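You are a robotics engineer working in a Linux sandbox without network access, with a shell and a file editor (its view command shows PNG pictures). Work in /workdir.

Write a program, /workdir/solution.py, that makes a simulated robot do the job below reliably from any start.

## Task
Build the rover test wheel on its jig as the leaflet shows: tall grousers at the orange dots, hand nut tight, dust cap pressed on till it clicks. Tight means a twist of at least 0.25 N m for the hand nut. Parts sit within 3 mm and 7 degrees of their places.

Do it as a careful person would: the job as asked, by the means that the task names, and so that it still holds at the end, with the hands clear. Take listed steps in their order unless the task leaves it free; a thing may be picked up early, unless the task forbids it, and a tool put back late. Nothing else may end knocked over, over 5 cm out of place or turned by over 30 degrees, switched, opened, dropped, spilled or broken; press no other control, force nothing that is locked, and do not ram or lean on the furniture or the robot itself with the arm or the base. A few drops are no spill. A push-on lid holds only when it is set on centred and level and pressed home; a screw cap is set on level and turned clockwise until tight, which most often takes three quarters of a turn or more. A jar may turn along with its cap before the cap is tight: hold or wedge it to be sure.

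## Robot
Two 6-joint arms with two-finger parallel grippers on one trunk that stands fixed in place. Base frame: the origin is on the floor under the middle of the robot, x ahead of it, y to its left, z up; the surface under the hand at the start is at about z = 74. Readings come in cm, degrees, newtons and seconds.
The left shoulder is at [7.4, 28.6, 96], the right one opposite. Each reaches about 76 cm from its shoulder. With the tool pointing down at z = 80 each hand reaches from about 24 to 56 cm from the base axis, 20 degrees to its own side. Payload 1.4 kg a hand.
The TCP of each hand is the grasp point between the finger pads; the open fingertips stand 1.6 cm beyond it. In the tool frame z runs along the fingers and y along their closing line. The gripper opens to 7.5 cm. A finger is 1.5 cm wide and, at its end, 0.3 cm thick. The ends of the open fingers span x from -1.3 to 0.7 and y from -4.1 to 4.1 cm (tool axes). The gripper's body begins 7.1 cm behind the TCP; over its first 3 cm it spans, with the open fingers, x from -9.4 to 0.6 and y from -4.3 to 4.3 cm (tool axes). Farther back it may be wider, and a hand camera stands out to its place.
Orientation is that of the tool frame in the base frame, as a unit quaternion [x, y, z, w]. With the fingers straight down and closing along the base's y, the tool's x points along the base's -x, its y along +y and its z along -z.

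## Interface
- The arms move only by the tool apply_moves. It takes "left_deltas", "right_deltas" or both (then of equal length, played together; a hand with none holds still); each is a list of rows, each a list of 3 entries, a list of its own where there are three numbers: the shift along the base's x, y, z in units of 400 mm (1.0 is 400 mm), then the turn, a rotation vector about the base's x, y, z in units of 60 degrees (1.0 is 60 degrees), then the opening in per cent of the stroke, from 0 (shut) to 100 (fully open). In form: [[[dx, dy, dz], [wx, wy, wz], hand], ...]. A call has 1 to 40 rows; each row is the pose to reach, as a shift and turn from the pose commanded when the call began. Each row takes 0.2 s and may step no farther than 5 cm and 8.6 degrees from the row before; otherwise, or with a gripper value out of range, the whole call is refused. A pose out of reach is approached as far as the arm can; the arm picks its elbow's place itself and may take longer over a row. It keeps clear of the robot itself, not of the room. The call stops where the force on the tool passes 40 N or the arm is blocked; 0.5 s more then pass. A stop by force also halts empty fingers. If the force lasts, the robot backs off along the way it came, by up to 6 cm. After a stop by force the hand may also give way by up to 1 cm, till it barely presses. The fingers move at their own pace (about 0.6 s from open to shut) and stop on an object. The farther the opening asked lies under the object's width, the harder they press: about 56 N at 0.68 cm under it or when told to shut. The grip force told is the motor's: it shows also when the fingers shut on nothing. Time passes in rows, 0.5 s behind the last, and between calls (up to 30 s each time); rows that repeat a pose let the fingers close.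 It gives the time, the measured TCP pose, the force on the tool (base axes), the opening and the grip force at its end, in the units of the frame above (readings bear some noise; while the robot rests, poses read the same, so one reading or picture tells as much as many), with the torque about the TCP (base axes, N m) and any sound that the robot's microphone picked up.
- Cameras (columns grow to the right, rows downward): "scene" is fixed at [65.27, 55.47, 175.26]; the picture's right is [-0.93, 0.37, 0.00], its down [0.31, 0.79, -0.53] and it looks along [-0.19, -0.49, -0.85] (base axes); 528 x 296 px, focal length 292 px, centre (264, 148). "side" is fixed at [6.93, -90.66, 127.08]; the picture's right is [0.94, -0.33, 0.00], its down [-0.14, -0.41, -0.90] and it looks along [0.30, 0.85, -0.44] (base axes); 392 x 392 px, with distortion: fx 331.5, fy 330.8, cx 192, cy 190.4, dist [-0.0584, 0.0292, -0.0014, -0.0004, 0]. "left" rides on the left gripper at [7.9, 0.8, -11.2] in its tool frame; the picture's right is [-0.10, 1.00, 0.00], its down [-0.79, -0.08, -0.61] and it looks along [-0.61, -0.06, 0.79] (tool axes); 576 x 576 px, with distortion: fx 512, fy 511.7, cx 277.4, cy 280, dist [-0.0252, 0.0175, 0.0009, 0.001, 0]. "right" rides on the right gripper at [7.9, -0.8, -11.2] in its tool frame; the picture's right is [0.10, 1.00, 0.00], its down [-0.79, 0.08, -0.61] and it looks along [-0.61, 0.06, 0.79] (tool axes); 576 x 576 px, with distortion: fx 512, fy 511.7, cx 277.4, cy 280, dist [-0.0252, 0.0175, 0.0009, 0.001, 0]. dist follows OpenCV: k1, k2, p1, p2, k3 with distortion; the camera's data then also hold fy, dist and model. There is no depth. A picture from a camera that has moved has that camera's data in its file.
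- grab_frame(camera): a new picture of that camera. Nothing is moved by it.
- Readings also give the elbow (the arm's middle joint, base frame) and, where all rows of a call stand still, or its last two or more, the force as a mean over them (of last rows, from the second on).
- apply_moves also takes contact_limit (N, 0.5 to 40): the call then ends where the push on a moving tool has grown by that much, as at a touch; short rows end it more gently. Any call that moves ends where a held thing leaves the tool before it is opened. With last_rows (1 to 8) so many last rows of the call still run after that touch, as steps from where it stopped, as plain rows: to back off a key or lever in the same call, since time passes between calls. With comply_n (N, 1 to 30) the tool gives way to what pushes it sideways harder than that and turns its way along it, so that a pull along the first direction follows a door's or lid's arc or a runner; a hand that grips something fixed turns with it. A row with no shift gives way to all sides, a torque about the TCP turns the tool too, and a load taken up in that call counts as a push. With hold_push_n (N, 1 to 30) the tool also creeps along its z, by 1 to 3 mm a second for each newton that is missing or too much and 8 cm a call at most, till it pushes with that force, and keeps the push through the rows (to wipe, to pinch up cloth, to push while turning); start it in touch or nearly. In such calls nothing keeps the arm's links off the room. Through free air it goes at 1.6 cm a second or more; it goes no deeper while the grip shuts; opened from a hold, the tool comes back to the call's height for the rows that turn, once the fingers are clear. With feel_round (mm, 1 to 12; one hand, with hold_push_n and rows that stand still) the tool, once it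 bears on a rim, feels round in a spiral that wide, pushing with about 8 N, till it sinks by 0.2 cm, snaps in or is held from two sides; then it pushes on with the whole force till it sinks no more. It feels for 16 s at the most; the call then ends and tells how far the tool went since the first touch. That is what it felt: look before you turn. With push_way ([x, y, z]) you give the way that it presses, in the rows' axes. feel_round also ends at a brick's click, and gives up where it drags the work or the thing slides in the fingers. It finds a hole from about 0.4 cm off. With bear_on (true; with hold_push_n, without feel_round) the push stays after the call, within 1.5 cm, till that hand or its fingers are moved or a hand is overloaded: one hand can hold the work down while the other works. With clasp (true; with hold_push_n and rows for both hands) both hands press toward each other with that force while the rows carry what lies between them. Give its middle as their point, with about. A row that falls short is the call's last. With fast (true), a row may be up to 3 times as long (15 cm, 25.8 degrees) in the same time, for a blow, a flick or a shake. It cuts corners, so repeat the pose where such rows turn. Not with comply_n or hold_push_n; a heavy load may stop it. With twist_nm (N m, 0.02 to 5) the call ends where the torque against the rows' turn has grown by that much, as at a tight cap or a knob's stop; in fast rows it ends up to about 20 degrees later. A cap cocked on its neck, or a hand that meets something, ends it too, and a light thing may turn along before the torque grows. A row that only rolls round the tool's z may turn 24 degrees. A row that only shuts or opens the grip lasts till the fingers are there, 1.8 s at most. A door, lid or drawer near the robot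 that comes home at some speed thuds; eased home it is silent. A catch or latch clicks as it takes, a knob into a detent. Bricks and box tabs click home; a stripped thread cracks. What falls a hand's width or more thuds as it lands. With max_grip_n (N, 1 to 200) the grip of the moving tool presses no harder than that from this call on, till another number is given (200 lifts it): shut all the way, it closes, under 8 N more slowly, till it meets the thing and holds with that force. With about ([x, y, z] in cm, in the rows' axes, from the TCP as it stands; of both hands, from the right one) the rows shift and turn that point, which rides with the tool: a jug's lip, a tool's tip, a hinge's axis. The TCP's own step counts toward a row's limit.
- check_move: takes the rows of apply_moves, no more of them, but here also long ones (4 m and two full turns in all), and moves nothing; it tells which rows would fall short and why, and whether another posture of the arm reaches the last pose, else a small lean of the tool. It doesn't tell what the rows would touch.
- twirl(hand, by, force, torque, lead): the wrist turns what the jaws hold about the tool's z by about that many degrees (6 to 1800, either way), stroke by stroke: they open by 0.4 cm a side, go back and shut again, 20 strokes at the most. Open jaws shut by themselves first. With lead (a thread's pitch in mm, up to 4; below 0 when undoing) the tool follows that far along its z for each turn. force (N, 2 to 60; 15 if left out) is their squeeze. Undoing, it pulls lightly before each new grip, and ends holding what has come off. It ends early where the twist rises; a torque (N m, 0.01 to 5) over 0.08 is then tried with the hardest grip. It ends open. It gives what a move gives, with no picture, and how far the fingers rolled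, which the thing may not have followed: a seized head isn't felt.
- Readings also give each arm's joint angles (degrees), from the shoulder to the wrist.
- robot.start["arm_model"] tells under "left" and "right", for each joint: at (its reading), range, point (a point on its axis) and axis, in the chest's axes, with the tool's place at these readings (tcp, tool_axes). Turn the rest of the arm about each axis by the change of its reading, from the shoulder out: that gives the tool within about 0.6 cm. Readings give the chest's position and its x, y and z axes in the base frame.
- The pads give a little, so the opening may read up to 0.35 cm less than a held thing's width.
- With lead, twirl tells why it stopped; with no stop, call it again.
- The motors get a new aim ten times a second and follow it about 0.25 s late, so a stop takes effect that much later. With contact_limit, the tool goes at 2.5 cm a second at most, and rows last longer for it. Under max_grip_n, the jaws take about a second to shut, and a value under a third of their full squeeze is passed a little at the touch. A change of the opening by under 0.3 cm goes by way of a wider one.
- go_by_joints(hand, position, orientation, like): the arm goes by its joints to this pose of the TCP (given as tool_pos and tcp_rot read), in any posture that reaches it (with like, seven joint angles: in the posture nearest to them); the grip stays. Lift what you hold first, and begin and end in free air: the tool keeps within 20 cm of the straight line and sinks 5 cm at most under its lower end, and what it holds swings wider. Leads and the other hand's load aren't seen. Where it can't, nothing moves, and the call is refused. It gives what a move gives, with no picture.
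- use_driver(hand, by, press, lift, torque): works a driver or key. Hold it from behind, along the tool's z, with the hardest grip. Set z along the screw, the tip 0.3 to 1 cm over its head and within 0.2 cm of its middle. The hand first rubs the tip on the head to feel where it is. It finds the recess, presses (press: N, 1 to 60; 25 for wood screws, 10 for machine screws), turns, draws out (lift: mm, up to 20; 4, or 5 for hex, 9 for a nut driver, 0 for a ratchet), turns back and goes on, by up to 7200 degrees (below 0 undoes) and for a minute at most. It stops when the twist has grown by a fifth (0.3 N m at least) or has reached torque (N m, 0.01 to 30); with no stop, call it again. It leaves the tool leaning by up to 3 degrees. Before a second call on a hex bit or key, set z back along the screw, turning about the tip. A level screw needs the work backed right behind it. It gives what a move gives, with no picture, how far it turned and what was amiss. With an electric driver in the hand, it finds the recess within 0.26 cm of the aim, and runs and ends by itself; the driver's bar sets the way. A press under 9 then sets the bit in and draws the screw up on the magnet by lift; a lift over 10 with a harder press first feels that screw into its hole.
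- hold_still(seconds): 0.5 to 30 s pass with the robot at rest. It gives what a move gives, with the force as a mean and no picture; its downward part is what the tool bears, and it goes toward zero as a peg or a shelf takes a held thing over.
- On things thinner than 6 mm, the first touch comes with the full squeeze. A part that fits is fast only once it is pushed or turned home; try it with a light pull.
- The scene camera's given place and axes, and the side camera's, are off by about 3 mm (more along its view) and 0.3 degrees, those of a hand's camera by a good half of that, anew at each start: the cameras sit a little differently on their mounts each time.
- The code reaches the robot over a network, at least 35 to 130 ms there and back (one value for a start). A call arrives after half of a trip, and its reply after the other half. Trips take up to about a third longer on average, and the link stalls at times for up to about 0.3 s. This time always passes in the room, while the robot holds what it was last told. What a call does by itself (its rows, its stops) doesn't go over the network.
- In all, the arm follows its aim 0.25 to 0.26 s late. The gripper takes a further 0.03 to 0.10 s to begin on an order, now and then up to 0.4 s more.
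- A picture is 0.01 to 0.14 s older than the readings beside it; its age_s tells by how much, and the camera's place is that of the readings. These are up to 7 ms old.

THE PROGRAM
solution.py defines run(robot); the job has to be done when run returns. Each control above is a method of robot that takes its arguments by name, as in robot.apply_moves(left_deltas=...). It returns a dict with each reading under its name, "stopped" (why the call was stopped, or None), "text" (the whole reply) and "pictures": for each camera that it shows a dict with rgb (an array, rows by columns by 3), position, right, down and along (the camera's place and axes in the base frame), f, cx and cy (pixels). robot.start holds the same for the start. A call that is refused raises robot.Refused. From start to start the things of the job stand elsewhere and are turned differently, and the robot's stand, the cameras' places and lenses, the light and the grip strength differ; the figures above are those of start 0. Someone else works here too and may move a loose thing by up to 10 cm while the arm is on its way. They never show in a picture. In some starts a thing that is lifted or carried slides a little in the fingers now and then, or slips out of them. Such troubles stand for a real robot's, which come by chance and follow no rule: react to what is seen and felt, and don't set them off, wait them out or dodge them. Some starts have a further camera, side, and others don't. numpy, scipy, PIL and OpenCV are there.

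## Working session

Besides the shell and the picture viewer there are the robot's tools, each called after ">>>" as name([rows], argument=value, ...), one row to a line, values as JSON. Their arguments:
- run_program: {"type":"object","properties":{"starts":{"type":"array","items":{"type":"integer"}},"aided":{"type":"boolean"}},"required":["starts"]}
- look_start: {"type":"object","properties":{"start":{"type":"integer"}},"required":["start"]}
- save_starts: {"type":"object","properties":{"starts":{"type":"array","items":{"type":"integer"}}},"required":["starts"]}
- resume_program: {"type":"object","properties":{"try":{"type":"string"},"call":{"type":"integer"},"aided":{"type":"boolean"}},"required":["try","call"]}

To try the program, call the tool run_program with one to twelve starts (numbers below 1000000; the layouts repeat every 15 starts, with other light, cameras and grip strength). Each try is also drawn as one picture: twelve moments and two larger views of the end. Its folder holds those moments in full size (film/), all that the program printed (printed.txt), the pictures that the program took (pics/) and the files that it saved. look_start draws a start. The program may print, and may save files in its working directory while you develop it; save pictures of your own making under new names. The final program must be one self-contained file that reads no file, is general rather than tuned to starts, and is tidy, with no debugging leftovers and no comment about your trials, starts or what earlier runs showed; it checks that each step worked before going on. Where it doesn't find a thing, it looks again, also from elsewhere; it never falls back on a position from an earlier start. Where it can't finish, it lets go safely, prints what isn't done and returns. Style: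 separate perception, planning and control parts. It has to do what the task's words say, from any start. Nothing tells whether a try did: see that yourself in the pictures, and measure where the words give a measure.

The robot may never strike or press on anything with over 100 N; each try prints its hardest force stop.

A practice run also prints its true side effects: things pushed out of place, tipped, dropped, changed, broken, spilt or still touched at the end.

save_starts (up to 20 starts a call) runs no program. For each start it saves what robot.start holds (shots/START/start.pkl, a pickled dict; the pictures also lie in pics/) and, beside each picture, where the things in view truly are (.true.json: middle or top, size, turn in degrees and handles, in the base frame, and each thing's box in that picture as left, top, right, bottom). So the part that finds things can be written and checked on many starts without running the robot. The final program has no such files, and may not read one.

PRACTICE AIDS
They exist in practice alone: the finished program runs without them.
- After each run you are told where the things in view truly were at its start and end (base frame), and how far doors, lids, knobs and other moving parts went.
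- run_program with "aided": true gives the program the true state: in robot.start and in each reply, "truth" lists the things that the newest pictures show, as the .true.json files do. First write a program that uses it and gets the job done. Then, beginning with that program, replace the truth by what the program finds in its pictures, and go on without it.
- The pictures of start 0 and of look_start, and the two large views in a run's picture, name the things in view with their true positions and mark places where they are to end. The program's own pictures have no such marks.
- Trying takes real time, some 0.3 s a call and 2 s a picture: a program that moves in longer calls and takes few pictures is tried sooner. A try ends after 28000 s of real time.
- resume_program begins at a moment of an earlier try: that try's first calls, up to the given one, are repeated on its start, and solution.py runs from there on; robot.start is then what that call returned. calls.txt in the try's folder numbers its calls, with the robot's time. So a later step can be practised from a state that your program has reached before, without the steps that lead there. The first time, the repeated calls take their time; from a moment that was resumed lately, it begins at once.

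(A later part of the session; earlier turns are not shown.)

>>> run_program(starts=[150,151,152,153,154,155,156,157,158,159,160,161], aided=false)

```text
start 150: the program ran to its end; ended at 1464 s after 597 calls; force stops 0; side effects: none; picture: runs/030_start150/film.png
truly, at the start (base frame, cm): hub spacer middle [29.5, -0.6, 75.8], turned -131.0 degrees; wheel drum middle [46.6, 38.4, 78.0], turned -111.0 degrees; tall grouser middle [26.5, 8.8, 77.8], turned -94.0 degrees; short grouser middle [32.4, -12.1, 77.8], turned 113.0 degrees; tall grouser middle [35.7, 17.1, 77.8], turned 169.0 degrees; short grouser middle [32.6, -19.2, 77.8], turned -139.0 degrees; tall grouser middle [23.0, 22.8, 76.8], turned 69.0 degrees; short grouser middle [29.7, -22.8, 77.8], turned -180.0 degrees; tall grouser middle [31.6, 25.6, 77.8], turned -67.0 degrees; short grouser middle [24.0, -26.2, 77.8], turned -171.0 degrees; tall grouser middle [32.3, 33.1, 77.8], turned -7.0 degrees; short grouser middle [32.9, -37.7, 77.8], turned -88.0 degrees; wheel cover middle [47.0, -36.3, 75.8], turned -90.0 degrees; thick washer middle [53.0, -20.3, 76.3], turned -90.0 degrees; hand nut middle [41.3, -20.1, 75.9], turned 11.0 degrees; dust cap middle [38.0, 11.7, 75.8], turned 94.0 degrees
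truly, at the end (base frame, cm): hub spacer middle [45.4, -1.8, 79.8], turned -162.0 degrees; wheel drum middle [45.4, -1.8, 80.6], turned -165.0 degrees; tall grouser middle [47.8, -10.9, 80.7], turned -75.0 degrees; short grouser middle [53.0, 3.1, 80.7], turned 33.0 degrees; tall grouser middle [48.8, 7.0, 80.7], turned 69.0 degrees; short grouser middle [36.4, -1.3, 80.7], turned 177.0 degrees; tall grouser middle [38.1, 4.1, 80.7], turned 141.0 degrees; short grouser middle [43.1, 6.9, 80.7], turned 105.0 degrees; tall grouser middle [54.9, -2.3, 80.7], turned -3.0 degrees; short grouser middle [42.2, -10.2, 80.7], turned -111.0 degrees; tall grouser middle [37.5, -6.9, 80.7], turned -147.0 degrees; wheel cover middle [45.4, -1.8, 84.4], turned -93.0 degrees; thick washer middle [45.4, -1.8, 85.4], turned 139.0 degrees; hand nut middle [45.4, -1.8, 86.7], turned 163.0 degrees; dust cap middle [45.4, -1.8, 88.7], turned 95.0 degrees
Not done: a washer is not seen to sit in its place; a hand nut is not seen to sit in its place.

start 151: the program ran to its end; ended at 1016 s after 488 calls; force stops 0; side effects: none; picture: runs/030_start151/film.png
truly, at the start (base frame, cm): hub spacer middle [65.1, 22.5, 75.8], turned 98.0 degrees; wheel drum middle [49.8, 50.8, 78.0], turned 166.0 degrees; tall grouser middle [32.8, 19.5, 76.8], turned -86.0 degrees; short grouser middle [36.4, -2.8, 77.8], turned -18.0 degrees; tall grouser middle [39.2, 23.7, 77.8], turned -180.0 degrees; short grouser middle [37.6, -7.9, 77.8], turned 101.0 degrees; tall grouser middle [45.1, 25.8, 77.8], turned -75.0 degrees; short grouser middle [39.7, -12.8, 77.8], turned -180.0 degrees; tall grouser middle [43.8, 33.0, 77.8], turned -116.0 degrees; short grouser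 middle [31.0, -21.5, 74.5], turned -70.0 degrees; tall grouser middle [34.7, 45.5, 77.8], turned -90.0 degrees; short grouser middle [40.6, -27.6, 77.8], turned 23.0 degrees; wheel cover middle [53.3, -33.7, 75.8], turned 99.0 degrees; thick washer middle [63.0, -10.3, 76.3], turned -90.0 degrees; hand nut middle [56.1, -14.8, 75.9], turned 18.0 degrees; dust cap middle [51.0, 22.7, 75.8], turned 172.0 degrees
truly, at the end (base frame, cm): hub spacer middle [55.5, 8.3, 79.8], turned 66.0 degrees; wheel drum middle [55.4, 8.2, 80.6], turned 123.0 degrees; tall grouser middle [64.9, 7.9, 80.7], turned -3.0 degrees; tall grouser middle [58.8, 17.1, 80.7], turned 69.0 degrees; short grouser middle [62.9, 13.2, 80.7], turned 34.0 degrees; tall grouser middle [58.0, -0.9, 80.7], turned -75.0 degrees; short grouser middle [52.3, -0.2, 80.7], turned -111.0 degrees; tall grouser middle [48.1, 14.1, 80.7], turned 141.0 degrees; short grouser middle [62.5, 2.6, 80.7], turned -39.0 degrees; tall grouser middle [47.5, 3.0, 80.7], turned -147.0 degrees; short grouser middle [46.4, 8.6, 80.7], turned 177.0 degrees; wheel cover middle [55.5, 8.2, 84.4], turned 124.0 degrees; thick washer middle [55.5, 8.3, 85.4], turned -82.0 degrees; hand nut middle [55.4, 8.2, 86.7], turned -78.0 degrees; dust cap middle [55.4, 8.2, 88.7], turned 139.0 degrees
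The wheel is built: the hand nut bore 0.56 N m and the dust cap clicked.

start 152: the program ran to its end; ended at 954 s after 436 calls; force stops 0; side effects: none; picture: runs/030_start152/film.png
truly, at the start (base frame, cm): hub spacer middle [62.8, 8.4, 75.8], turned 105.0 degrees; wheel drum middle [54.7, 32.1, 78.0], turned 92.0 degrees; tall grouser middle [41.0, -2.5, 77.8], turned -68.0 degrees; short grouser middle [41.5, -9.8, 77.8], turned 28.0 degrees; tall grouser middle [35.1, 3.9, 77.8], turned 90.0 degrees; short grouser middle [46.9, -24.2, 77.8], turned 25.0 degrees; tall grouser middle [47.0, 10.3, 77.8], turned -31.0 degrees; short grouser middle [43.8, -28.3, 77.8], turned -111.0 degrees; tall grouser middle [47.0, 18.0, 77.8], turned -57.0 degrees; short grouser middle [34.4, -30.4, 77.8], turned -61.0 degrees; tall grouser middle [37.2, 23.9, 77.8], turned 85.0 degrees; short grouser middle [33.8, -38.8, 77.8], turned 163.0 degrees; wheel cover middle [57.5, -46.2, 75.8], turned -24.0 degrees; thick washer middle [63.0, -25.3, 76.3], turned -90.0 degrees; hand nut middle [53.4, -24.0, 75.9], turned 162.0 degrees; dust cap middle [52.2, 16.7, 75.8], turned 107.0 degrees
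truly, at the end (base frame, cm): hub spacer middle [55.6, -6.7, 79.8], turned 61.0 degrees; wheel drum middle [55.5, -6.8, 80.6], turned 52.0 degrees; tall grouser middle [58.0, -15.9, 80.7], turned -74.0 degrees; short grouser middle [63.0, -1.7, 80.7], turned 33.0 degrees; tall grouser middle [48.1, -0.9, 80.7], turned 142.0 degrees; tall grouser middle [58.8, 2.1, 80.7], turned 70.0 degrees; short grouser middle [62.6, -12.3, 80.7], turned -38.0 degrees; tall grouser middle [47.7, -12.0, 80.7], turned -146.0 degrees; short grouser middle [52.4, -15.2, 80.7], turned -111.0 degrees; tall grouser middle [65.0, -7.1, 80.7], turned -2.0 degrees; short grouser middle [46.5, -6.4, 80.7], turned 178.0 degrees; wheel cover middle [55.5, -6.8, 84.4], turned 53.0 degrees; thick washer middle [55.4, -6.7, 85.4], turned -96.0 degrees; hand nut middle [55.5, -6.8, 86.7], turned 79.0 degrees; dust cap middle [55.5, -6.8, 88.7], turned 148.0 degrees
The wheel is built: the hand nut bore 0.61 N m and the dust cap clicked.

start 153: the program ran to its end; ended at 1066 s after 499 calls; force stops 0; side effects: none; picture: runs/030_start153/film.png
truly, at the start (base frame, cm): hub spacer middle [30.5, -3.4, 75.8], turned -103.0 degrees; wheel drum middle [42.0, 36.3, 78.0], turned 2.0 degrees; tall grouser middle [27.9, 5.2, 77.8], turned -136.0 degrees; short grouser middle [20.7, -18.0, 74.5], turned -89.0 degrees; tall grouser middle [32.8, 11.9, 77.8], turned 62.0 degrees; short grouser middle [20.7, -28.9, 74.5], turned -44.0 degrees; tall grouser middle [26.7, 13.7, 77.8], turned -29.0 degrees; short grouser middle [24.5, -32.0, 77.8], turned -69.0 degrees; tall grouser middle [35.1, 19.8, 77.8], turned 39.0 degrees; short grouser middle [22.5, -36.7,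 76.8], turned 45.0 degrees; tall grouser middle [26.5, 27.5, 77.8], turned 57.0 degrees; short grouser middle [29.2, -42.6, 77.8], turned 176.0 degrees; wheel cover middle [44.7, -40.7, 75.8], turned 169.0 degrees; thick washer middle [53.0, -25.3, 76.3], turned -90.0 degrees; hand nut middle [37.1, -24.0, 75.9], turned 164.0 degrees; dust cap middle [39.9, 14.5, 75.8], turned 24.0 degrees
truly, at the end (base frame, cm): wheel drum middle [45.5, -6.8, 80.6], turned -19.0 degrees; tall grouser middle [37.7, -12.2, 80.7], turned -145.0 degrees; short grouser middle [42.9, 1.8, 80.7], turned 107.0 degrees; tall grouser middle [54.9, -7.0, 80.7], turned -1.0 degrees; short grouser middle [52.8, -1.6, 80.7], turned 37.0 degrees; tall grouser middle [48.3, -15.8, 80.7], turned -73.0 degrees; short grouser middle [42.6, -15.3, 80.7], turned -109.0 degrees; short grouser middle [36.5, -6.7, 80.7], turned -179.0 degrees; tall grouser middle [37.9, -1.1, 80.7], turned 143.0 degrees; short grouser middle [52.7, -12.2, 80.7], turned -37.0 degrees; wheel cover middle [45.5, -6.8, 84.4], turned -164.0 degrees; thick washer middle [45.5, -6.7, 85.5], turned -64.0 degrees; hand nut middle [45.5, -6.8, 86.7], turned 111.0 degrees; dust cap middle [45.5, -6.8, 88.7], turned 7.0 degrees; wheel jig middle [45.5, -6.8, 81.9], turned -90.0 degrees; wheel kit board middle [41.0, -6.8, 75.2], turned -90.0 degrees
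The wheel is built: the hand nut bore 0.57 N m and the dust cap clicked.

start 154: the program ran to its end; ended at 882 s after 406 calls; force stops 0; side effects: none; picture: runs/030_start154/film.png
truly, at the start (base frame, cm): hub spacer middle [53.5, 18.9, 75.8], turned 67.0 degrees; wheel drum middle [41.3, 40.9, 78.0], turned 179.0 degrees; tall grouser middle [24.6, 7.4, 77.8], turned -51.0 degrees; short grouser middle [27.7, -5.3, 77.8], turned 20.0 degrees; tall grouser middle [25.9, 14.4, 77.8], turned -48.0 degrees; short grouser middle [25.2, -9.7, 77.8], turned 84.0 degrees; tall grouser middle [33.2, 20.9, 77.8], turned -7.0 degrees; short grouser middle [28.5, -21.6, 77.8], turned -79.0 degrees; tall grouser middle [28.5, 22.5, 77.8], turned -5.0 degrees; short grouser middle [37.5, -24.8, 77.8], turned -1.0 degrees; tall grouser middle [29.3, 38.4, 77.8], turned 103.0 degrees; short grouser middle [26.8, -37.5, 77.8], turned 100.0 degrees; wheel cover middle [43.0, -46.2, 75.8], turned -27.0 degrees; thick washer middle [53.0, -20.3, 76.3], turned -90.0 degrees; hand nut middle [38.9, -17.5, 75.9], turned -31.0 degrees; dust cap middle [43.5, 14.0, 75.8], turned -154.0 degrees
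truly, at the end (base frame, cm): hub spacer middle [45.5, -1.8, 79.8], turned 28.0 degrees; wheel drum middle [45.5, -1.8, 80.6], turned 124.0 degrees; tall grouser middle [37.6, -7.0, 80.7], turned -146.0 degrees; short grouser middle [53.0, 3.2, 80.7], turned 34.0 degrees; tall grouser middle [48.1, -10.9, 80.7], turned -74.0 degrees; short grouser middle [43.1, 6.9, 80.7], turned 106.0 degrees; tall grouser middle [38.1, 4.1, 80.7], turned 142.0 degrees; short grouser middle [42.4, -10.2, 80.7], turned -110.0 degrees; tall grouser middle [48.8, 7.1, 80.7], turned 70.0 degrees; short grouser middle [52.6, -7.4, 80.7], turned -38.0 degrees; tall grouser middle [54.9, -2.1, 80.7], turned -2.0 degrees; short grouser middle [36.5, -1.4, 80.7], turned 178.0 degrees; wheel cover middle [45.5, -1.8, 84.4], turned 53.0 degrees; thick washer middle [45.5, -1.7, 85.5], turned -54.0 degrees; hand nut middle [45.5, -1.8, 86.7], turned -106.0 degrees; dust cap middle [45.5, -1.8, 88.7], turned -173.0 degrees
The wheel is built: the hand nut bore 0.57 N m and the dust cap clicked.

start 155: the program ran to its end; ended at 949 s after 443 calls; force stops 0; side effects: none; picture: runs/030_start155/film.png
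truly, at the start (base frame, cm): hub spacer middle [29.7, 35.5, 75.8], turned -125.0 degrees; wheel drum middle [50.1, 39.4, 78.0], turned 10.0 degrees; tall grouser middle [34.1, 1.4, 77.8], turned -105.0 degrees; short grouser middle [33.9, -6.7, 77.8], turned 44.0 degrees; tall grouser middle [33.4, 14.7, 77.8], turned -125.0 degrees; short grouser middle [38.1, -16.6, 77.8], turned 113.0 degrees; tall grouser middle [25.4, 21.5, 75.5], turned 151.0 degrees; short grouser middle [32.3, -20.3, 77.8], turned 171.0 degrees; tall grouser middle [38.8, 20.7, 77.8], turned 155.0 degrees; short grouser middle [32.1, -25.8, 77.8], turned -139.0 degrees; tall grouser middle [30.6, 26.5, 77.8], turned -168.0 degrees; short grouser middle [32.3, -38.5, 77.8], turned -34.0 degrees; wheel cover middle [49.9, -38.1, 75.8], turned -54.0 degrees; thick washer middle [58.0, -20.3, 76.3], turned -90.0 degrees; hand nut middle [48.8, -17.6, 75.9], turned 24.0 degrees; dust cap middle [40.9, 16.3, 75.8], turned 15.0 degrees
truly, at the end (base frame, cm): hub spacer middle [50.5, -1.7, 79.8], turned 142.0 degrees; wheel drum middle [50.5, -1.8, 80.6], turned -21.0 degrees; tall grouser middle [53.0, -10.9, 80.7], turned -75.0 degrees; short grouser middle [58.0, 3.2, 80.7], turned 33.0 degrees; tall grouser middle [42.6, -7.0, 80.7], turned -147.0 degrees; short grouser middle [48.1, 6.9, 80.7], turned 105.0 degrees; tall grouser middle [59.9, -2.2, 80.7], turned -3.0 degrees; short grouser middle [41.5, -1.4, 80.7], turned 177.0 degrees; tall grouser middle [53.9, 7.1, 80.7], turned 69.0 degrees; short grouser middle [57.5, -7.4, 80.7], turned -39.0 degrees; tall grouser middle [43.1, 4.1, 80.7], turned 141.0 degrees; short grouser middle [47.3, -10.2, 80.7], turned -111.0 degrees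; wheel cover middle [50.5, -1.8, 84.4], turned -20.0 degrees; thick washer middle [50.5, -1.8, 85.4], turned -81.0 degrees; hand nut middle [50.5, -1.8, 86.7], turned -43.0 degrees; dust cap middle [50.5, -1.8, 88.7], turned 5.0 degrees
The wheel is built: the hand nut bore 0.57 N m and the dust cap clicked.

start 156: the program ran to its end; ended at 891 s after 414 calls; force stops 0; side effects: none; picture: runs/030_start156/film.png
truly, at the start (base frame, cm): hub spacer middle [30.1, 40.7, 75.8], turned 11.0 degrees; wheel drum middle [47.0, 37.7, 78.0], turned -90.0 degrees; tall grouser middle [27.7, 11.7, 77.8], turned -1.0 degrees; short grouser middle [31.0, -4.4, 77.8], turned 8.0 degrees; tall grouser middle [35.4, 22.1, 77.8], turned 31.0 degrees; short grouser middle [29.2, -10.8, 77.8], turned -12.0 degrees; tall grouser middle [24.6, 24.2, 77.8], turned -113.0 degrees; short grouser middle [38.3, -17.8, 77.8], turned 114.0 degrees; tall grouser middle [34.8, 33.1, 77.8], turned -140.0 degrees; short grouser middle [34.7, -23.7, 77.8], turned -115.0 degrees; tall grouser middle [29.2, 35.2, 77.8], turned -180.0 degrees; short grouser middle [29.8, -26.6, 77.8], turned -134.0 degrees; wheel cover middle [45.2, -40.2, 75.8], turned -37.0 degrees; thick washer middle [53.0, -15.3, 76.3], turned -90.0 degrees; hand nut middle [46.4, -19.5, 75.9], turned 143.0 degrees; dust cap middle [41.1, 18.0, 75.8], turned 179.0 degrees
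truly, at the end (base frame, cm): hub spacer middle [45.5, 3.3, 79.8], turned -84.0 degrees; wheel drum middle [45.5, 3.3, 80.6], turned -163.0 degrees; tall grouser middle [48.3, -5.8, 80.7], turned -73.0 degrees; short grouser middle [52.9, 8.4, 80.7], turned 35.0 degrees; tall grouser middle [55.0, 3.2, 80.7], turned -1.0 degrees; short grouser middle [42.9, 11.9, 80.7], turned 107.0 degrees; tall grouser middle [37.9, 8.9, 80.7], turned 143.0 degrees; short grouser middle [36.5, 3.4, 80.7], turned 180.0 degrees; tall grouser middle [37.8, -2.2, 80.7], turned -145.0 degrees; short grouser middle [52.7, -2.2, 80.7], turned -38.0 degrees; tall grouser middle [48.6, 12.2, 80.7], turned 71.0 degrees; short grouser middle [42.6, -5.3, 80.7], turned -109.0 degrees; wheel cover middle [45.5, 3.2, 84.4], turned -19.0 degrees; thick washer middle [45.4, 3.3, 85.5], turned -63.0 degrees; hand nut middle [45.5, 3.2, 86.7], turned 106.0 degrees; dust cap middle [45.5, 3.2, 88.7], turned 148.0 degrees
The wheel is built: the hand nut bore 0.57 N m and the dust cap clicked.

start 157: the program ran to its end; ended at 987 s after 479 calls; force stops 0; side effects: none; picture: runs/030_start157/film.png
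truly, at the start (base frame, cm): hub spacer middle [57.2, 24.4, 75.8], turned 74.0 degrees; wheel drum middle [52.0, 42.7, 78.0], turned -90.0 degrees; tall grouser middle [44.7, 21.3, 77.8], turned -128.0 degrees; short grouser middle [26.2, 1.8, 74.5], turned 49.0 degrees; tall grouser middle [31.9, 24.6, 77.8], turned -1.0 degrees; short grouser middle [32.9, -3.9, 77.8], turned 129.0 degrees; tall grouser middle [39.9, 29.1, 77.8], turned 121.0 degrees; short grouser middle [39.0, -17.3, 77.8], turned -73.0 degrees; tall grouser middle [29.6, 33.5, 77.8], turned -59.0 degrees; short grouser middle [31.4, -21.3, 77.8], turned -16.0 degrees; tall grouser middle [36.4, 43.3, 77.8], turned -24.0 degrees; short grouser middle [38.6, -28.0, 77.8], turned 14.0 degrees; wheel cover middle [53.3, -29.6, 75.8], turned -75.0 degrees; thick washer middle [58.0, -10.3, 76.3], turned -90.0 degrees; hand nut middle [46.4, -11.9, 75.9], turned -24.0 degrees; dust cap middle [48.9, 26.4, 75.8], turned 177.0 degrees
truly, at the end (base frame, cm): hub spacer middle [50.5, 8.3, 79.8], turned 45.0 degrees; wheel drum middle [50.5, 8.2, 80.6], turned -165.0 degrees; tall grouser middle [43.1, 14.1, 80.7], turned 141.0 degrees; short grouser middle [57.5, 2.6, 80.7], turned -39.0 degrees; tall grouser middle [53.0, -0.9, 80.7], turned -75.0 degrees; tall grouser middle [53.8, 17.1, 80.7], turned 69.0 degrees; short grouser middle [47.3, -0.2, 80.7], turned -111.0 degrees; tall grouser middle [42.6, 3.0, 80.7], turned -147.0 degrees; short grouser middle [58.0, 13.2, 80.7], turned 33.0 degrees; tall grouser middle [59.9, 7.8, 80.7], turned -3.0 degrees; short grouser middle [41.5, 8.6, 80.7], turned 176.0 degrees; wheel cover middle [50.5, 8.2, 84.4], turned -19.0 degrees; thick washer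 middle [50.4, 8.2, 85.4], turned -65.0 degrees; hand nut middle [50.5, 8.2, 86.7], turned -84.0 degrees; dust cap middle [50.5, 8.2, 88.7], turned 147.0 degrees
The wheel is built: the hand nut bore 0.68 N m and the dust cap clicked.

start 158: the program ran to its end; ended at 1017 s after 471 calls; force stops 0; side effects: none; picture: runs/030_start158/film.png
truly, at the start (base frame, cm): hub spacer middle [40.3, 12.5, 75.8], turned 145.0 degrees; wheel drum middle [43.0, 34.8, 78.0], turned 175.0 degrees; tall grouser middle [20.9, 3.8, 74.5], turned 93.0 degrees; short grouser middle [29.7, -7.3, 77.8], turned 152.0 degrees; tall grouser middle [25.7, 11.6, 77.8], turned -18.0 degrees; short grouser middle [30.9, -15.2, 77.8], turned 149.0 degrees; tall grouser middle [35.1, 21.7, 77.8], turned -89.0 degrees; short grouser middle [22.6, -24.2, 76.8], turned -167.0 degrees; tall grouser middle [22.7, 26.7, 76.8], turned 70.0 degrees; short grouser middle [29.7, -28.3, 77.8], turned -180.0 degrees; tall grouser middle [24.9, 35.0, 77.8], turned 85.0 degrees; short grouser middle [22.3, -30.5, 76.8], turned 89.0 degrees; wheel cover middle [39.5, -42.6, 75.8], turned -15.0 degrees; thick washer middle [53.0, -20.3, 76.3], turned -90.0 degrees; hand nut middle [38.2, -22.1, 75.9], turned 138.0 degrees; dust cap middle [42.8, 20.6, 75.8], turned -38.0 degrees
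truly, at the end (base frame, cm): hub spacer middle [45.4, -1.8, 79.8], turned 130.0 degrees; wheel drum middle [45.5, -1.8, 80.6], turned 124.0 degrees; tall grouser middle [54.9, -2.2, 80.7], turned -2.0 degrees; short grouser middle [43.1, 6.9, 80.7], turned 106.0 degrees; tall grouser middle [48.0, -10.9, 80.7], turned -74.0 degrees; short grouser middle [36.5, -1.4, 80.7], turned 178.0 degrees; tall grouser middle [37.6, -7.0, 80.7], turned -146.0 degrees; short grouser middle [42.4, -10.2, 80.7], turned -110.0 degrees; tall grouser middle [38.1, 4.1, 80.7], turned 142.0 degrees; short grouser middle [52.6, -7.4, 80.7], turned -38.0 degrees; tall grouser middle [48.8, 7.1, 80.7], turned 70.0 degrees; short grouser middle [53.0, 3.2, 80.7], turned 33.0 degrees; wheel cover middle [45.5, -1.8, 84.4], turned 53.0 degrees; thick washer middle [45.4, -1.7, 85.4], turned -49.0 degrees; hand nut middle [45.5, -1.8, 86.7], turned 94.0 degrees; dust cap middle [45.5, -1.8, 88.7], turned -65.0 degrees
The wheel is built: the hand nut bore 0.61 N m and the dust cap clicked.

start 159: the program ran to its end; ended at 993 s after 472 calls; force stops 0; side effects: none; picture: runs/030_start159/film.png
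truly, at the start (base frame, cm): hub spacer middle [57.1, 26.5, 75.8], turned 109.0 degrees; wheel drum middle [51.8, 46.3, 78.0], turned -19.0 degrees; tall grouser middle [36.5, 12.3, 77.8], turned 96.0 degrees; short grouser middle [29.4, -3.5, 77.8], turned -7.0 degrees; tall grouser middle [40.8, 20.2, 77.8], turned -168.0 degrees; short grouser middle [40.8, -8.7, 77.8], turned -82.0 degrees; tall grouser middle [39.9, 24.1, 77.8], turned 128.0 degrees; short grouser middle [30.8, -10.6, 77.8], turned 81.0 degrees; tall grouser middle [32.7, 32.0, 77.8], turned 162.0 degrees; short grouser middle [25.4, -17.2, 74.5], turned -72.0 degrees; tall grouser middle [37.6, 37.7, 77.8], turned 18.0 degrees; short grouser middle [39.7, -16.8, 77.8], turned 127.0 degrees; wheel cover middle [54.2, -30.8, 75.8], turned -91.0 degrees; thick washer middle [58.0, -10.3, 76.3], turned -90.0 degrees; hand nut middle [51.5, -13.1, 75.9], turned -171.0 degrees; dust cap middle [46.3, 28.4, 75.8], turned -85.0 degrees
truly, at the end (base frame, cm): hub spacer middle [50.5, 8.3, 79.8], turned 82.0 degrees; wheel drum middle [50.5, 8.2, 80.6], turned -92.0 degrees; tall grouser middle [53.7, 17.1, 80.7], turned 70.0 degrees; short grouser middle [58.0, 13.3, 80.7], turned 34.0 degrees; tall grouser middle [53.2, -0.8, 80.7], turned -74.0 degrees; short grouser middle [47.4, -0.2, 80.7], turned -108.0 degrees; tall grouser middle [43.0, 14.0, 80.7], turned 142.0 degrees; short grouser middle [48.0, 16.9, 80.7], turned 106.0 degrees; tall grouser middle [42.7, 3.0, 80.7], turned -146.0 degrees; short grouser middle [57.6, 2.7, 80.7], turned -38.0 degrees; tall grouser middle [60.0, 7.9, 80.7], turned -2.0 degrees; short grouser middle [41.5, 8.5, 80.7], turned 178.0 degrees; wheel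 cover middle [50.5, 8.2, 84.4], turned -19.0 degrees; thick washer middle [50.4, 8.3, 85.4], turned -66.0 degrees; hand nut middle [50.5, 8.2, 86.7], turned 119.0 degrees; dust cap middle [50.5, 8.2, 88.7], turned -114.0 degrees
The wheel is built: the hand nut bore 0.65 N m and the dust cap clicked.

start 160: the program ran to its end; ended at 994 s after 463 calls; force stops 0; side effects: none; picture: runs/030_start160/film.png
truly, at the start (base frame, cm): hub spacer middle [56.1, 19.2, 75.8], turned -127.0 degrees; wheel drum middle [50.5, 36.8, 78.0], turned -51.0 degrees; tall grouser middle [37.8, 0.0, 77.8], turned -46.0 degrees; short grouser middle [36.3, -11.8, 77.8], turned -56.0 degrees; tall grouser middle [31.8, 9.4, 77.8], turned 94.0 degrees; short grouser middle [43.2, -19.3, 77.8], turned 163.0 degrees; tall grouser middle [43.1, 14.3, 77.8], turned -171.0 degrees; short grouser middle [25.3, -24.6, 75.0], turned 167.0 degrees; tall grouser middle [42.4, 21.8, 77.8], turned 31.0 degrees; short grouser middle [33.1, -31.9, 77.8], turned 27.0 degrees; tall grouser middle [34.4, 31.4, 77.8], turned 175.0 degrees; short grouser middle [32.2, -43.2, 77.8], turned 91.0 degrees; wheel cover middle [47.6, -50.3, 75.8], turned 152.0 degrees; thick washer middle [58.0, -25.3, 76.3], turned -90.0 degrees; hand nut middle [49.4, -20.7, 75.9], turned -31.0 degrees; dust cap middle [48.7, 15.5, 75.8], turned 15.0 degrees
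truly, at the end (base frame, cm): hub spacer middle [50.5, -6.7, 79.8], turned -130.0 degrees; wheel drum middle [50.5, -6.8, 80.6], turned -92.0 degrees; tall grouser middle [53.1, -15.9, 80.7], turned -74.0 degrees; short grouser middle [57.6, -12.3, 80.7], turned -38.0 degrees; tall grouser middle [60.0, -7.2, 80.7], turned -2.0 degrees; short grouser middle [47.5, -15.3, 80.7], turned -108.0 degrees; tall grouser middle [42.7, -12.1, 80.7], turned -146.0 degrees; short grouser middle [57.9, -1.7, 80.7], turned 36.0 degrees; tall grouser middle [53.7, 2.1, 80.7], turned 70.0 degrees; short grouser middle [48.0, 1.8, 80.7], turned 108.0 degrees; tall grouser middle [43.0, -1.0, 80.7], turned 142.0 degrees; wheel cover middle [50.5, -6.8, 84.4], turned -164.0 degrees; thick washer middle [50.4, -6.7, 85.4], turned -65.0 degrees; hand nut middle [50.5, -6.8, 86.7], turned -148.0 degrees; dust cap middle [50.5, -6.8, 88.7], turned -13.0 degrees
The wheel is built: the hand nut bore 0.58 N m and the dust cap clicked.

start 161: the program ran to its end; ended at 269 s after 108 calls; force stops 7, the hardest at 40 N; side effects: none; picture: runs/030_start161/film.png
truly, at the start (base frame, cm): hub spacer middle [61.9, 19.0, 75.8], turned -169.0 degrees; wheel drum middle [57.0, 37.7, 78.0], turned -90.0 degrees; tall grouser middle [48.0, 17.3, 77.8], turned -129.0 degrees; short grouser middle [39.9, 0.9, 77.8], turned -142.0 degrees; tall grouser middle [34.6, 19.2, 77.8], turned -30.0 degrees; short grouser middle [37.1, -11.7, 77.8], turned 73.0 degrees; tall grouser middle [40.8, 26.6, 77.8], turned -30.0 degrees; short grouser middle [36.6, -16.9, 77.8], turned 16.0 degrees; tall grouser middle [36.5, 29.4, 77.8], turned -117.0 degrees; short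 grouser middle [32.6, -23.1, 76.8], turned -164.0 degrees; tall grouser middle [42.2, 45.9, 77.8], turned 90.0 degrees; short grouser middle [32.0, -27.6, 76.8], turned -78.0 degrees; wheel cover middle [56.7, -40.7, 75.8], turned -147.0 degrees; thick washer middle [63.0, -15.3, 76.3], turned -90.0 degrees; hand nut middle [54.5, -15.3, 75.9], turned 90.0 degrees; dust cap middle [51.5, 21.2, 75.8], turned 90.0 degrees
truly, at the end (base frame, cm): hub spacer middle [55.5, 3.1, 79.8], turned 166.0 degrees; wheel drum middle [57.9, -1.3, 79.1], turned -3.0 degrees; tall grouser middle [48.0, 17.3, 77.8], turned -129.0 degrees; short grouser middle [39.9, 0.9, 77.8], turned -142.0 degrees; tall grouser middle [34.6, 19.2, 77.8], turned -30.0 degrees; short grouser middle [37.1, -11.7, 77.8], turned 73.0 degrees; tall grouser middle [40.8, 26.6, 77.8], turned -30.0 degrees; short grouser middle [36.6, -16.9, 77.8], turned 16.0 degrees; tall grouser middle [36.5, 29.4, 77.8], turned -117.0 degrees; short grouser middle [32.6, -23.1, 76.8], turned -164.0 degrees; tall grouser middle [42.2, 45.9, 77.8], turned 90.0 degrees; short grouser middle [32.0, -27.6, 76.8], turned -78.0 degrees; wheel cover middle [56.7, -40.7, 75.8], turned -147.0 degrees; thick washer middle [63.0, -15.3, 76.3], turned -90.0 degrees; hand nut middle [54.5, -15.3, 75.9], turned 90.0 degrees; dust cap middle [51.5, 21.2, 75.8], turned 90.0 degrees
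Stopped: the left arm was stopped: stopped in row 4 (left hand): the force on the tool passed its limit at 40 N (the readings are from after the stop); the commanded pose is now the measured one.
Not done: 1 x wheel drum not fitted; 5 x tall grouser not fitted; 5 x short grouser not fitted; 1 x wheel cover not fitted; 1 x washer not fitted; 1 x hand nut not fitted; 1 x dust cap not fitted; the hand nut is not tight.
```

View /workdir/runs/030_start161/film.png

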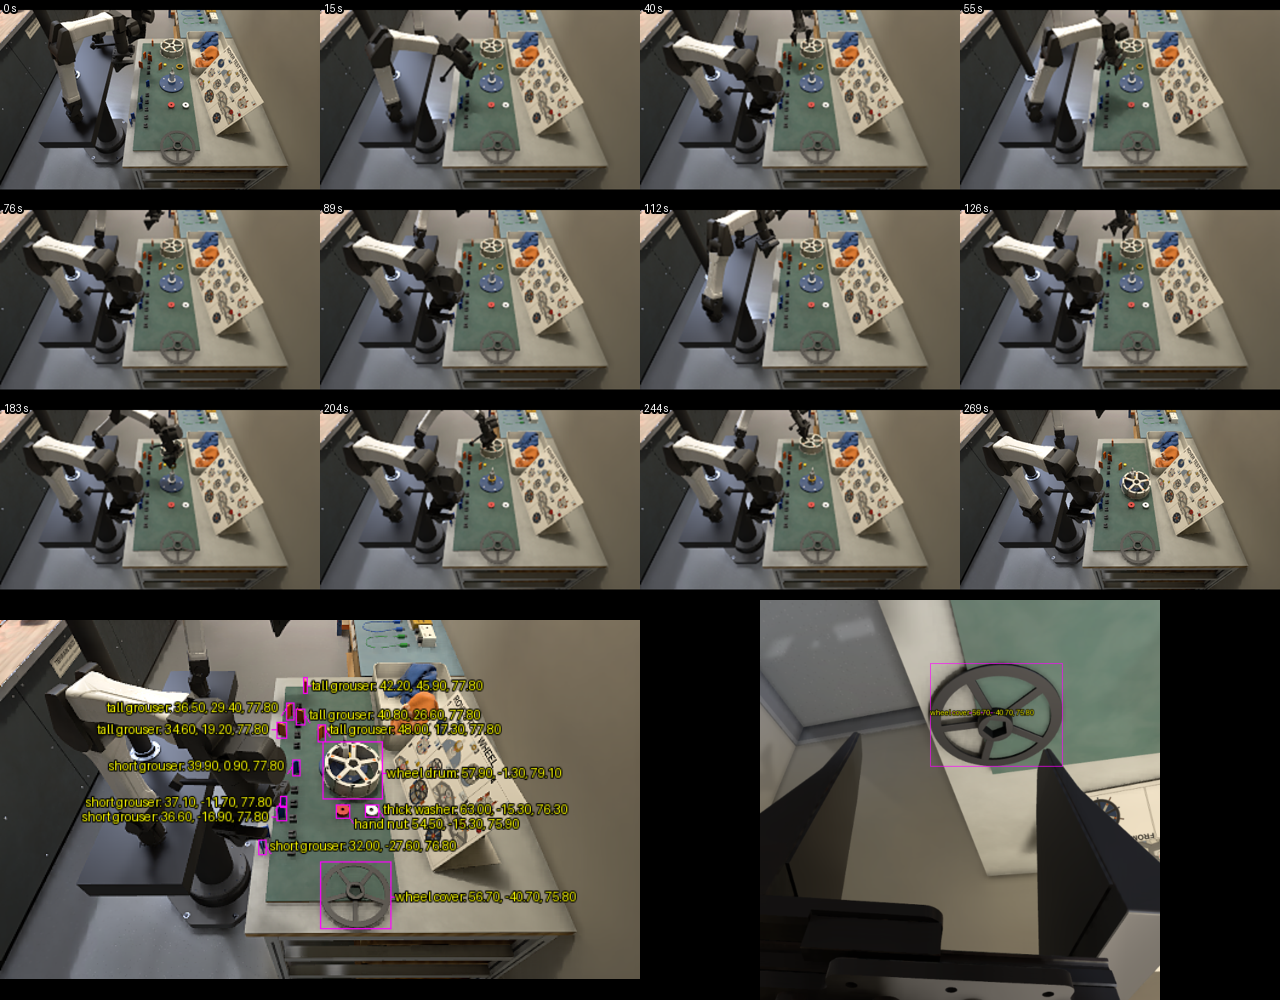

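```bash
cd /workdir; ls runs/030_start161 runs/030_start161/pics | head -120; cut -c1-220 runs/030_start161/calls.txt | tail -52; cat pics.py; cat seats.py
```

```text
runs/030_start161:
calls.txt
film
film.png
pics
printed.txt
solution.py

runs/030_start161/pics:
000_left.json
000_left.png
000_right.json
000_right.png
000_scene.json
000_scene.png
000_side.json
000_side.png
004_right.json
004_right.png
006_right.json
006_right.png
009_right.json
009_right.png
011_right.json
011_right.png
015_left.json
015_left.png
018_left.json
018_left.png
020_left.json
020_left.png
023_left.json
023_left.png
027_right.json
027_right.png
030_right.json
030_right.png
033_right.json
033_right.png
037_left.json
037_left.png
040_left.json
040_left.png
043_left.json
043_left.png
046_left.json
046_left.png
050_right.json
050_right.png
053_right.json
053_right.png
055_right.json
055_right.png
058_right.json
058_right.png
062_left.json
062_left.png
065_left.json
065_left.png
068_left.json
068_left.png
071_left.json
071_left.png
076_left.json
076_left.png
079_left.json
079_left.png
081_left.json
081_left.png
088_left.json
088_left.png
090_left.json
090_left.png
096_left.json
096_left.png
100_left.json
100_left.png
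103_left.json
103_left.png
108_left.json
108_left.png
113_left.json
113_left.png
115_left.json
115_left.png
121_left.json
121_left.png
123_left.json
123_left.png
57 178.7 s grab_frame
58 182.6 s apply_moves
59 182.7 s grab_frame
60 185.2 s apply_moves
61 185.3 s grab_frame
62 187.1 s apply_moves
63 188.9 s apply_moves
64 190.5 s apply_moves
65 191.5 s apply_moves
66 193.1 s apply_moves
67 193.2 s grab_frame
68 198.2 s apply_moves
69 198.3 s grab_frame
70 200.1 s apply_moves
71 203.7 s apply_moves
72 204.7 s apply_moves
73 205.9 s apply_moves
74 205.9 s grab_frame
75 207.0 s apply_moves
76 208.2 s apply_moves
77 211.6 s apply_moves
78 211.7 s grab_frame
79 216.9 s apply_moves
80 217.0 s grab_frame
81 218.5 s apply_moves
82 222.2 s apply_moves
83 223.2 s apply_moves
84 224.6 s apply_moves
85 224.7 s grab_frame
86 225.7 s apply_moves
87 226.9 s apply_moves
88 231.6 s apply_moves
89 231.7 s grab_frame
90 236.7 s apply_moves
91 236.8 s grab_frame
92 238.6 s apply_moves
93 242.3 s apply_moves
94 243.3 s apply_moves
95 244.5 s apply_moves
96 244.6 s grab_frame
97 251.5 s apply_moves
98 251.6 s grab_frame
99 254.3 s apply_moves
100 255.6 s apply_moves
101 256.9 s apply_moves
102 258.1 s apply_moves
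103 259.7 s apply_moves
104 261.0 s apply_moves
105 262.3 s apply_moves
106 263.5 s apply_moves
107 264.5 s apply_moves
108 269.4 s apply_moves
# pics.py RUN k0 k1 [size] : contact sheet of the pictures of a run (by picture number)
import sys,glob,cv2,numpy as np
run,k0,k1=sys.argv[1],int(sys.argv[2]),int(sys.argv[3]); n=int(sys.argv[4]) if len(sys.argv)>4 else 260
fs=[f for f in sorted(glob.glob(f'runs/{run}/pics/*.png')) if k0<=int(f.split('/')[-1][:3])<=k1]; ims=[]
for f in fs:
    im=cv2.resize(cv2.imread(f),(n,n),interpolation=cv2.INTER_AREA); cv2.putText(im,f.split('/')[-1][:5],(3,16),0,.55,(0,255,255),2); ims.append(im)
c=1560//n
while len(ims)%c: ims.append(ims[0]*0)
cv2.imwrite('/tmp/sheet.png',np.vstack([np.hstack(ims[i:i+c]) for i in range(0,len(ims),c)])); print(len(fs))
"""seats.py run:x:y:angle ... : the latest pictures that show a grouser's seat from outside"""
import sys,glob,cv2,json,numpy as np
rows=[]
for arg in sys.argv[1:]:
    run,x,y,a=arg.split(':'); a=np.radians(float(a)); out=np.array([np.cos(a),np.sin(a),0]); p=np.array([float(x),float(y),82])+9.5*out
    ims=[]
    for f in sorted(glob.glob(f'runs/{run}/pics/*.png'),key=lambda f:-int(f.split('/')[-1].split('_')[0])):
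        c=json.load(open(f[:-3]+'json')); c=c.get('camera',c) if isinstance(c.get('camera'),dict) else c
        d=p-np.array(c['position']); l=np.array([c['right'],c['down'],c['along']])@d
        u=l[:2]/l[2]*c['f']+(c['cx'],c['cy'])
        if l[2]>5 and 25<u[0]<550 and 25<u[1]<(400 if 200<u[0]<400 else 260) and -d@out/np.linalg.norm(d)>-0.45:
            z=l[2]/c['f']*26; M=np.array([[z,0,150-z*u[0]],[0,z,150-z*u[1]]])
            im=cv2.warpAffine(cv2.imread(f),M,(300,300)); im=(255*(im/255)**.7).astype('uint8'); cv2.circle(im,(150,150),45,(0,255,0),1)
            cv2.putText(im,run[9:]+' '+arg.split(':')[3]+' '+f.split('/')[-1],(5,18),0,.55,(0,255,255),2); ims.append(im)
        if len(ims)==12: break
    ims=ims[::3]
    while len(ims)<4: ims.append(np.zeros((300,300,3),'uint8'))
    rows.append(np.hstack(ims))
cv2.imwrite('/tmp/sheet.png',np.vstack(rows))
```

```bash
cd /workdir && python pics.py 030_start161 79 130 390; cat runs/030_start161/pics/123_left.json | head -c 900; ls runs/030_start161/film
```

```text
12
{"position": [39.36, -9.35, 98.87], "right": [-0.5378, 0.833, -0.1297], "down": [0.0259, 0.1701, 0.9851], "along": [0.8426, 0.5264, -0.1131], "f": 512.0, "cx": 277.4, "cy": 280.0, "fy": 511.7, "dist": [-0.0252, 0.0175, 0.0009, 0.001, 0], "model": "radial", "age_s": 0.028}00_0s.png
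01_15s.png
02_40s.png
03_55s.png
04_76s.png
05_89s.png
06_112s.png
07_126s.png
08_183s.png
09_204s.png
10_244s.png
11_269s.png
```

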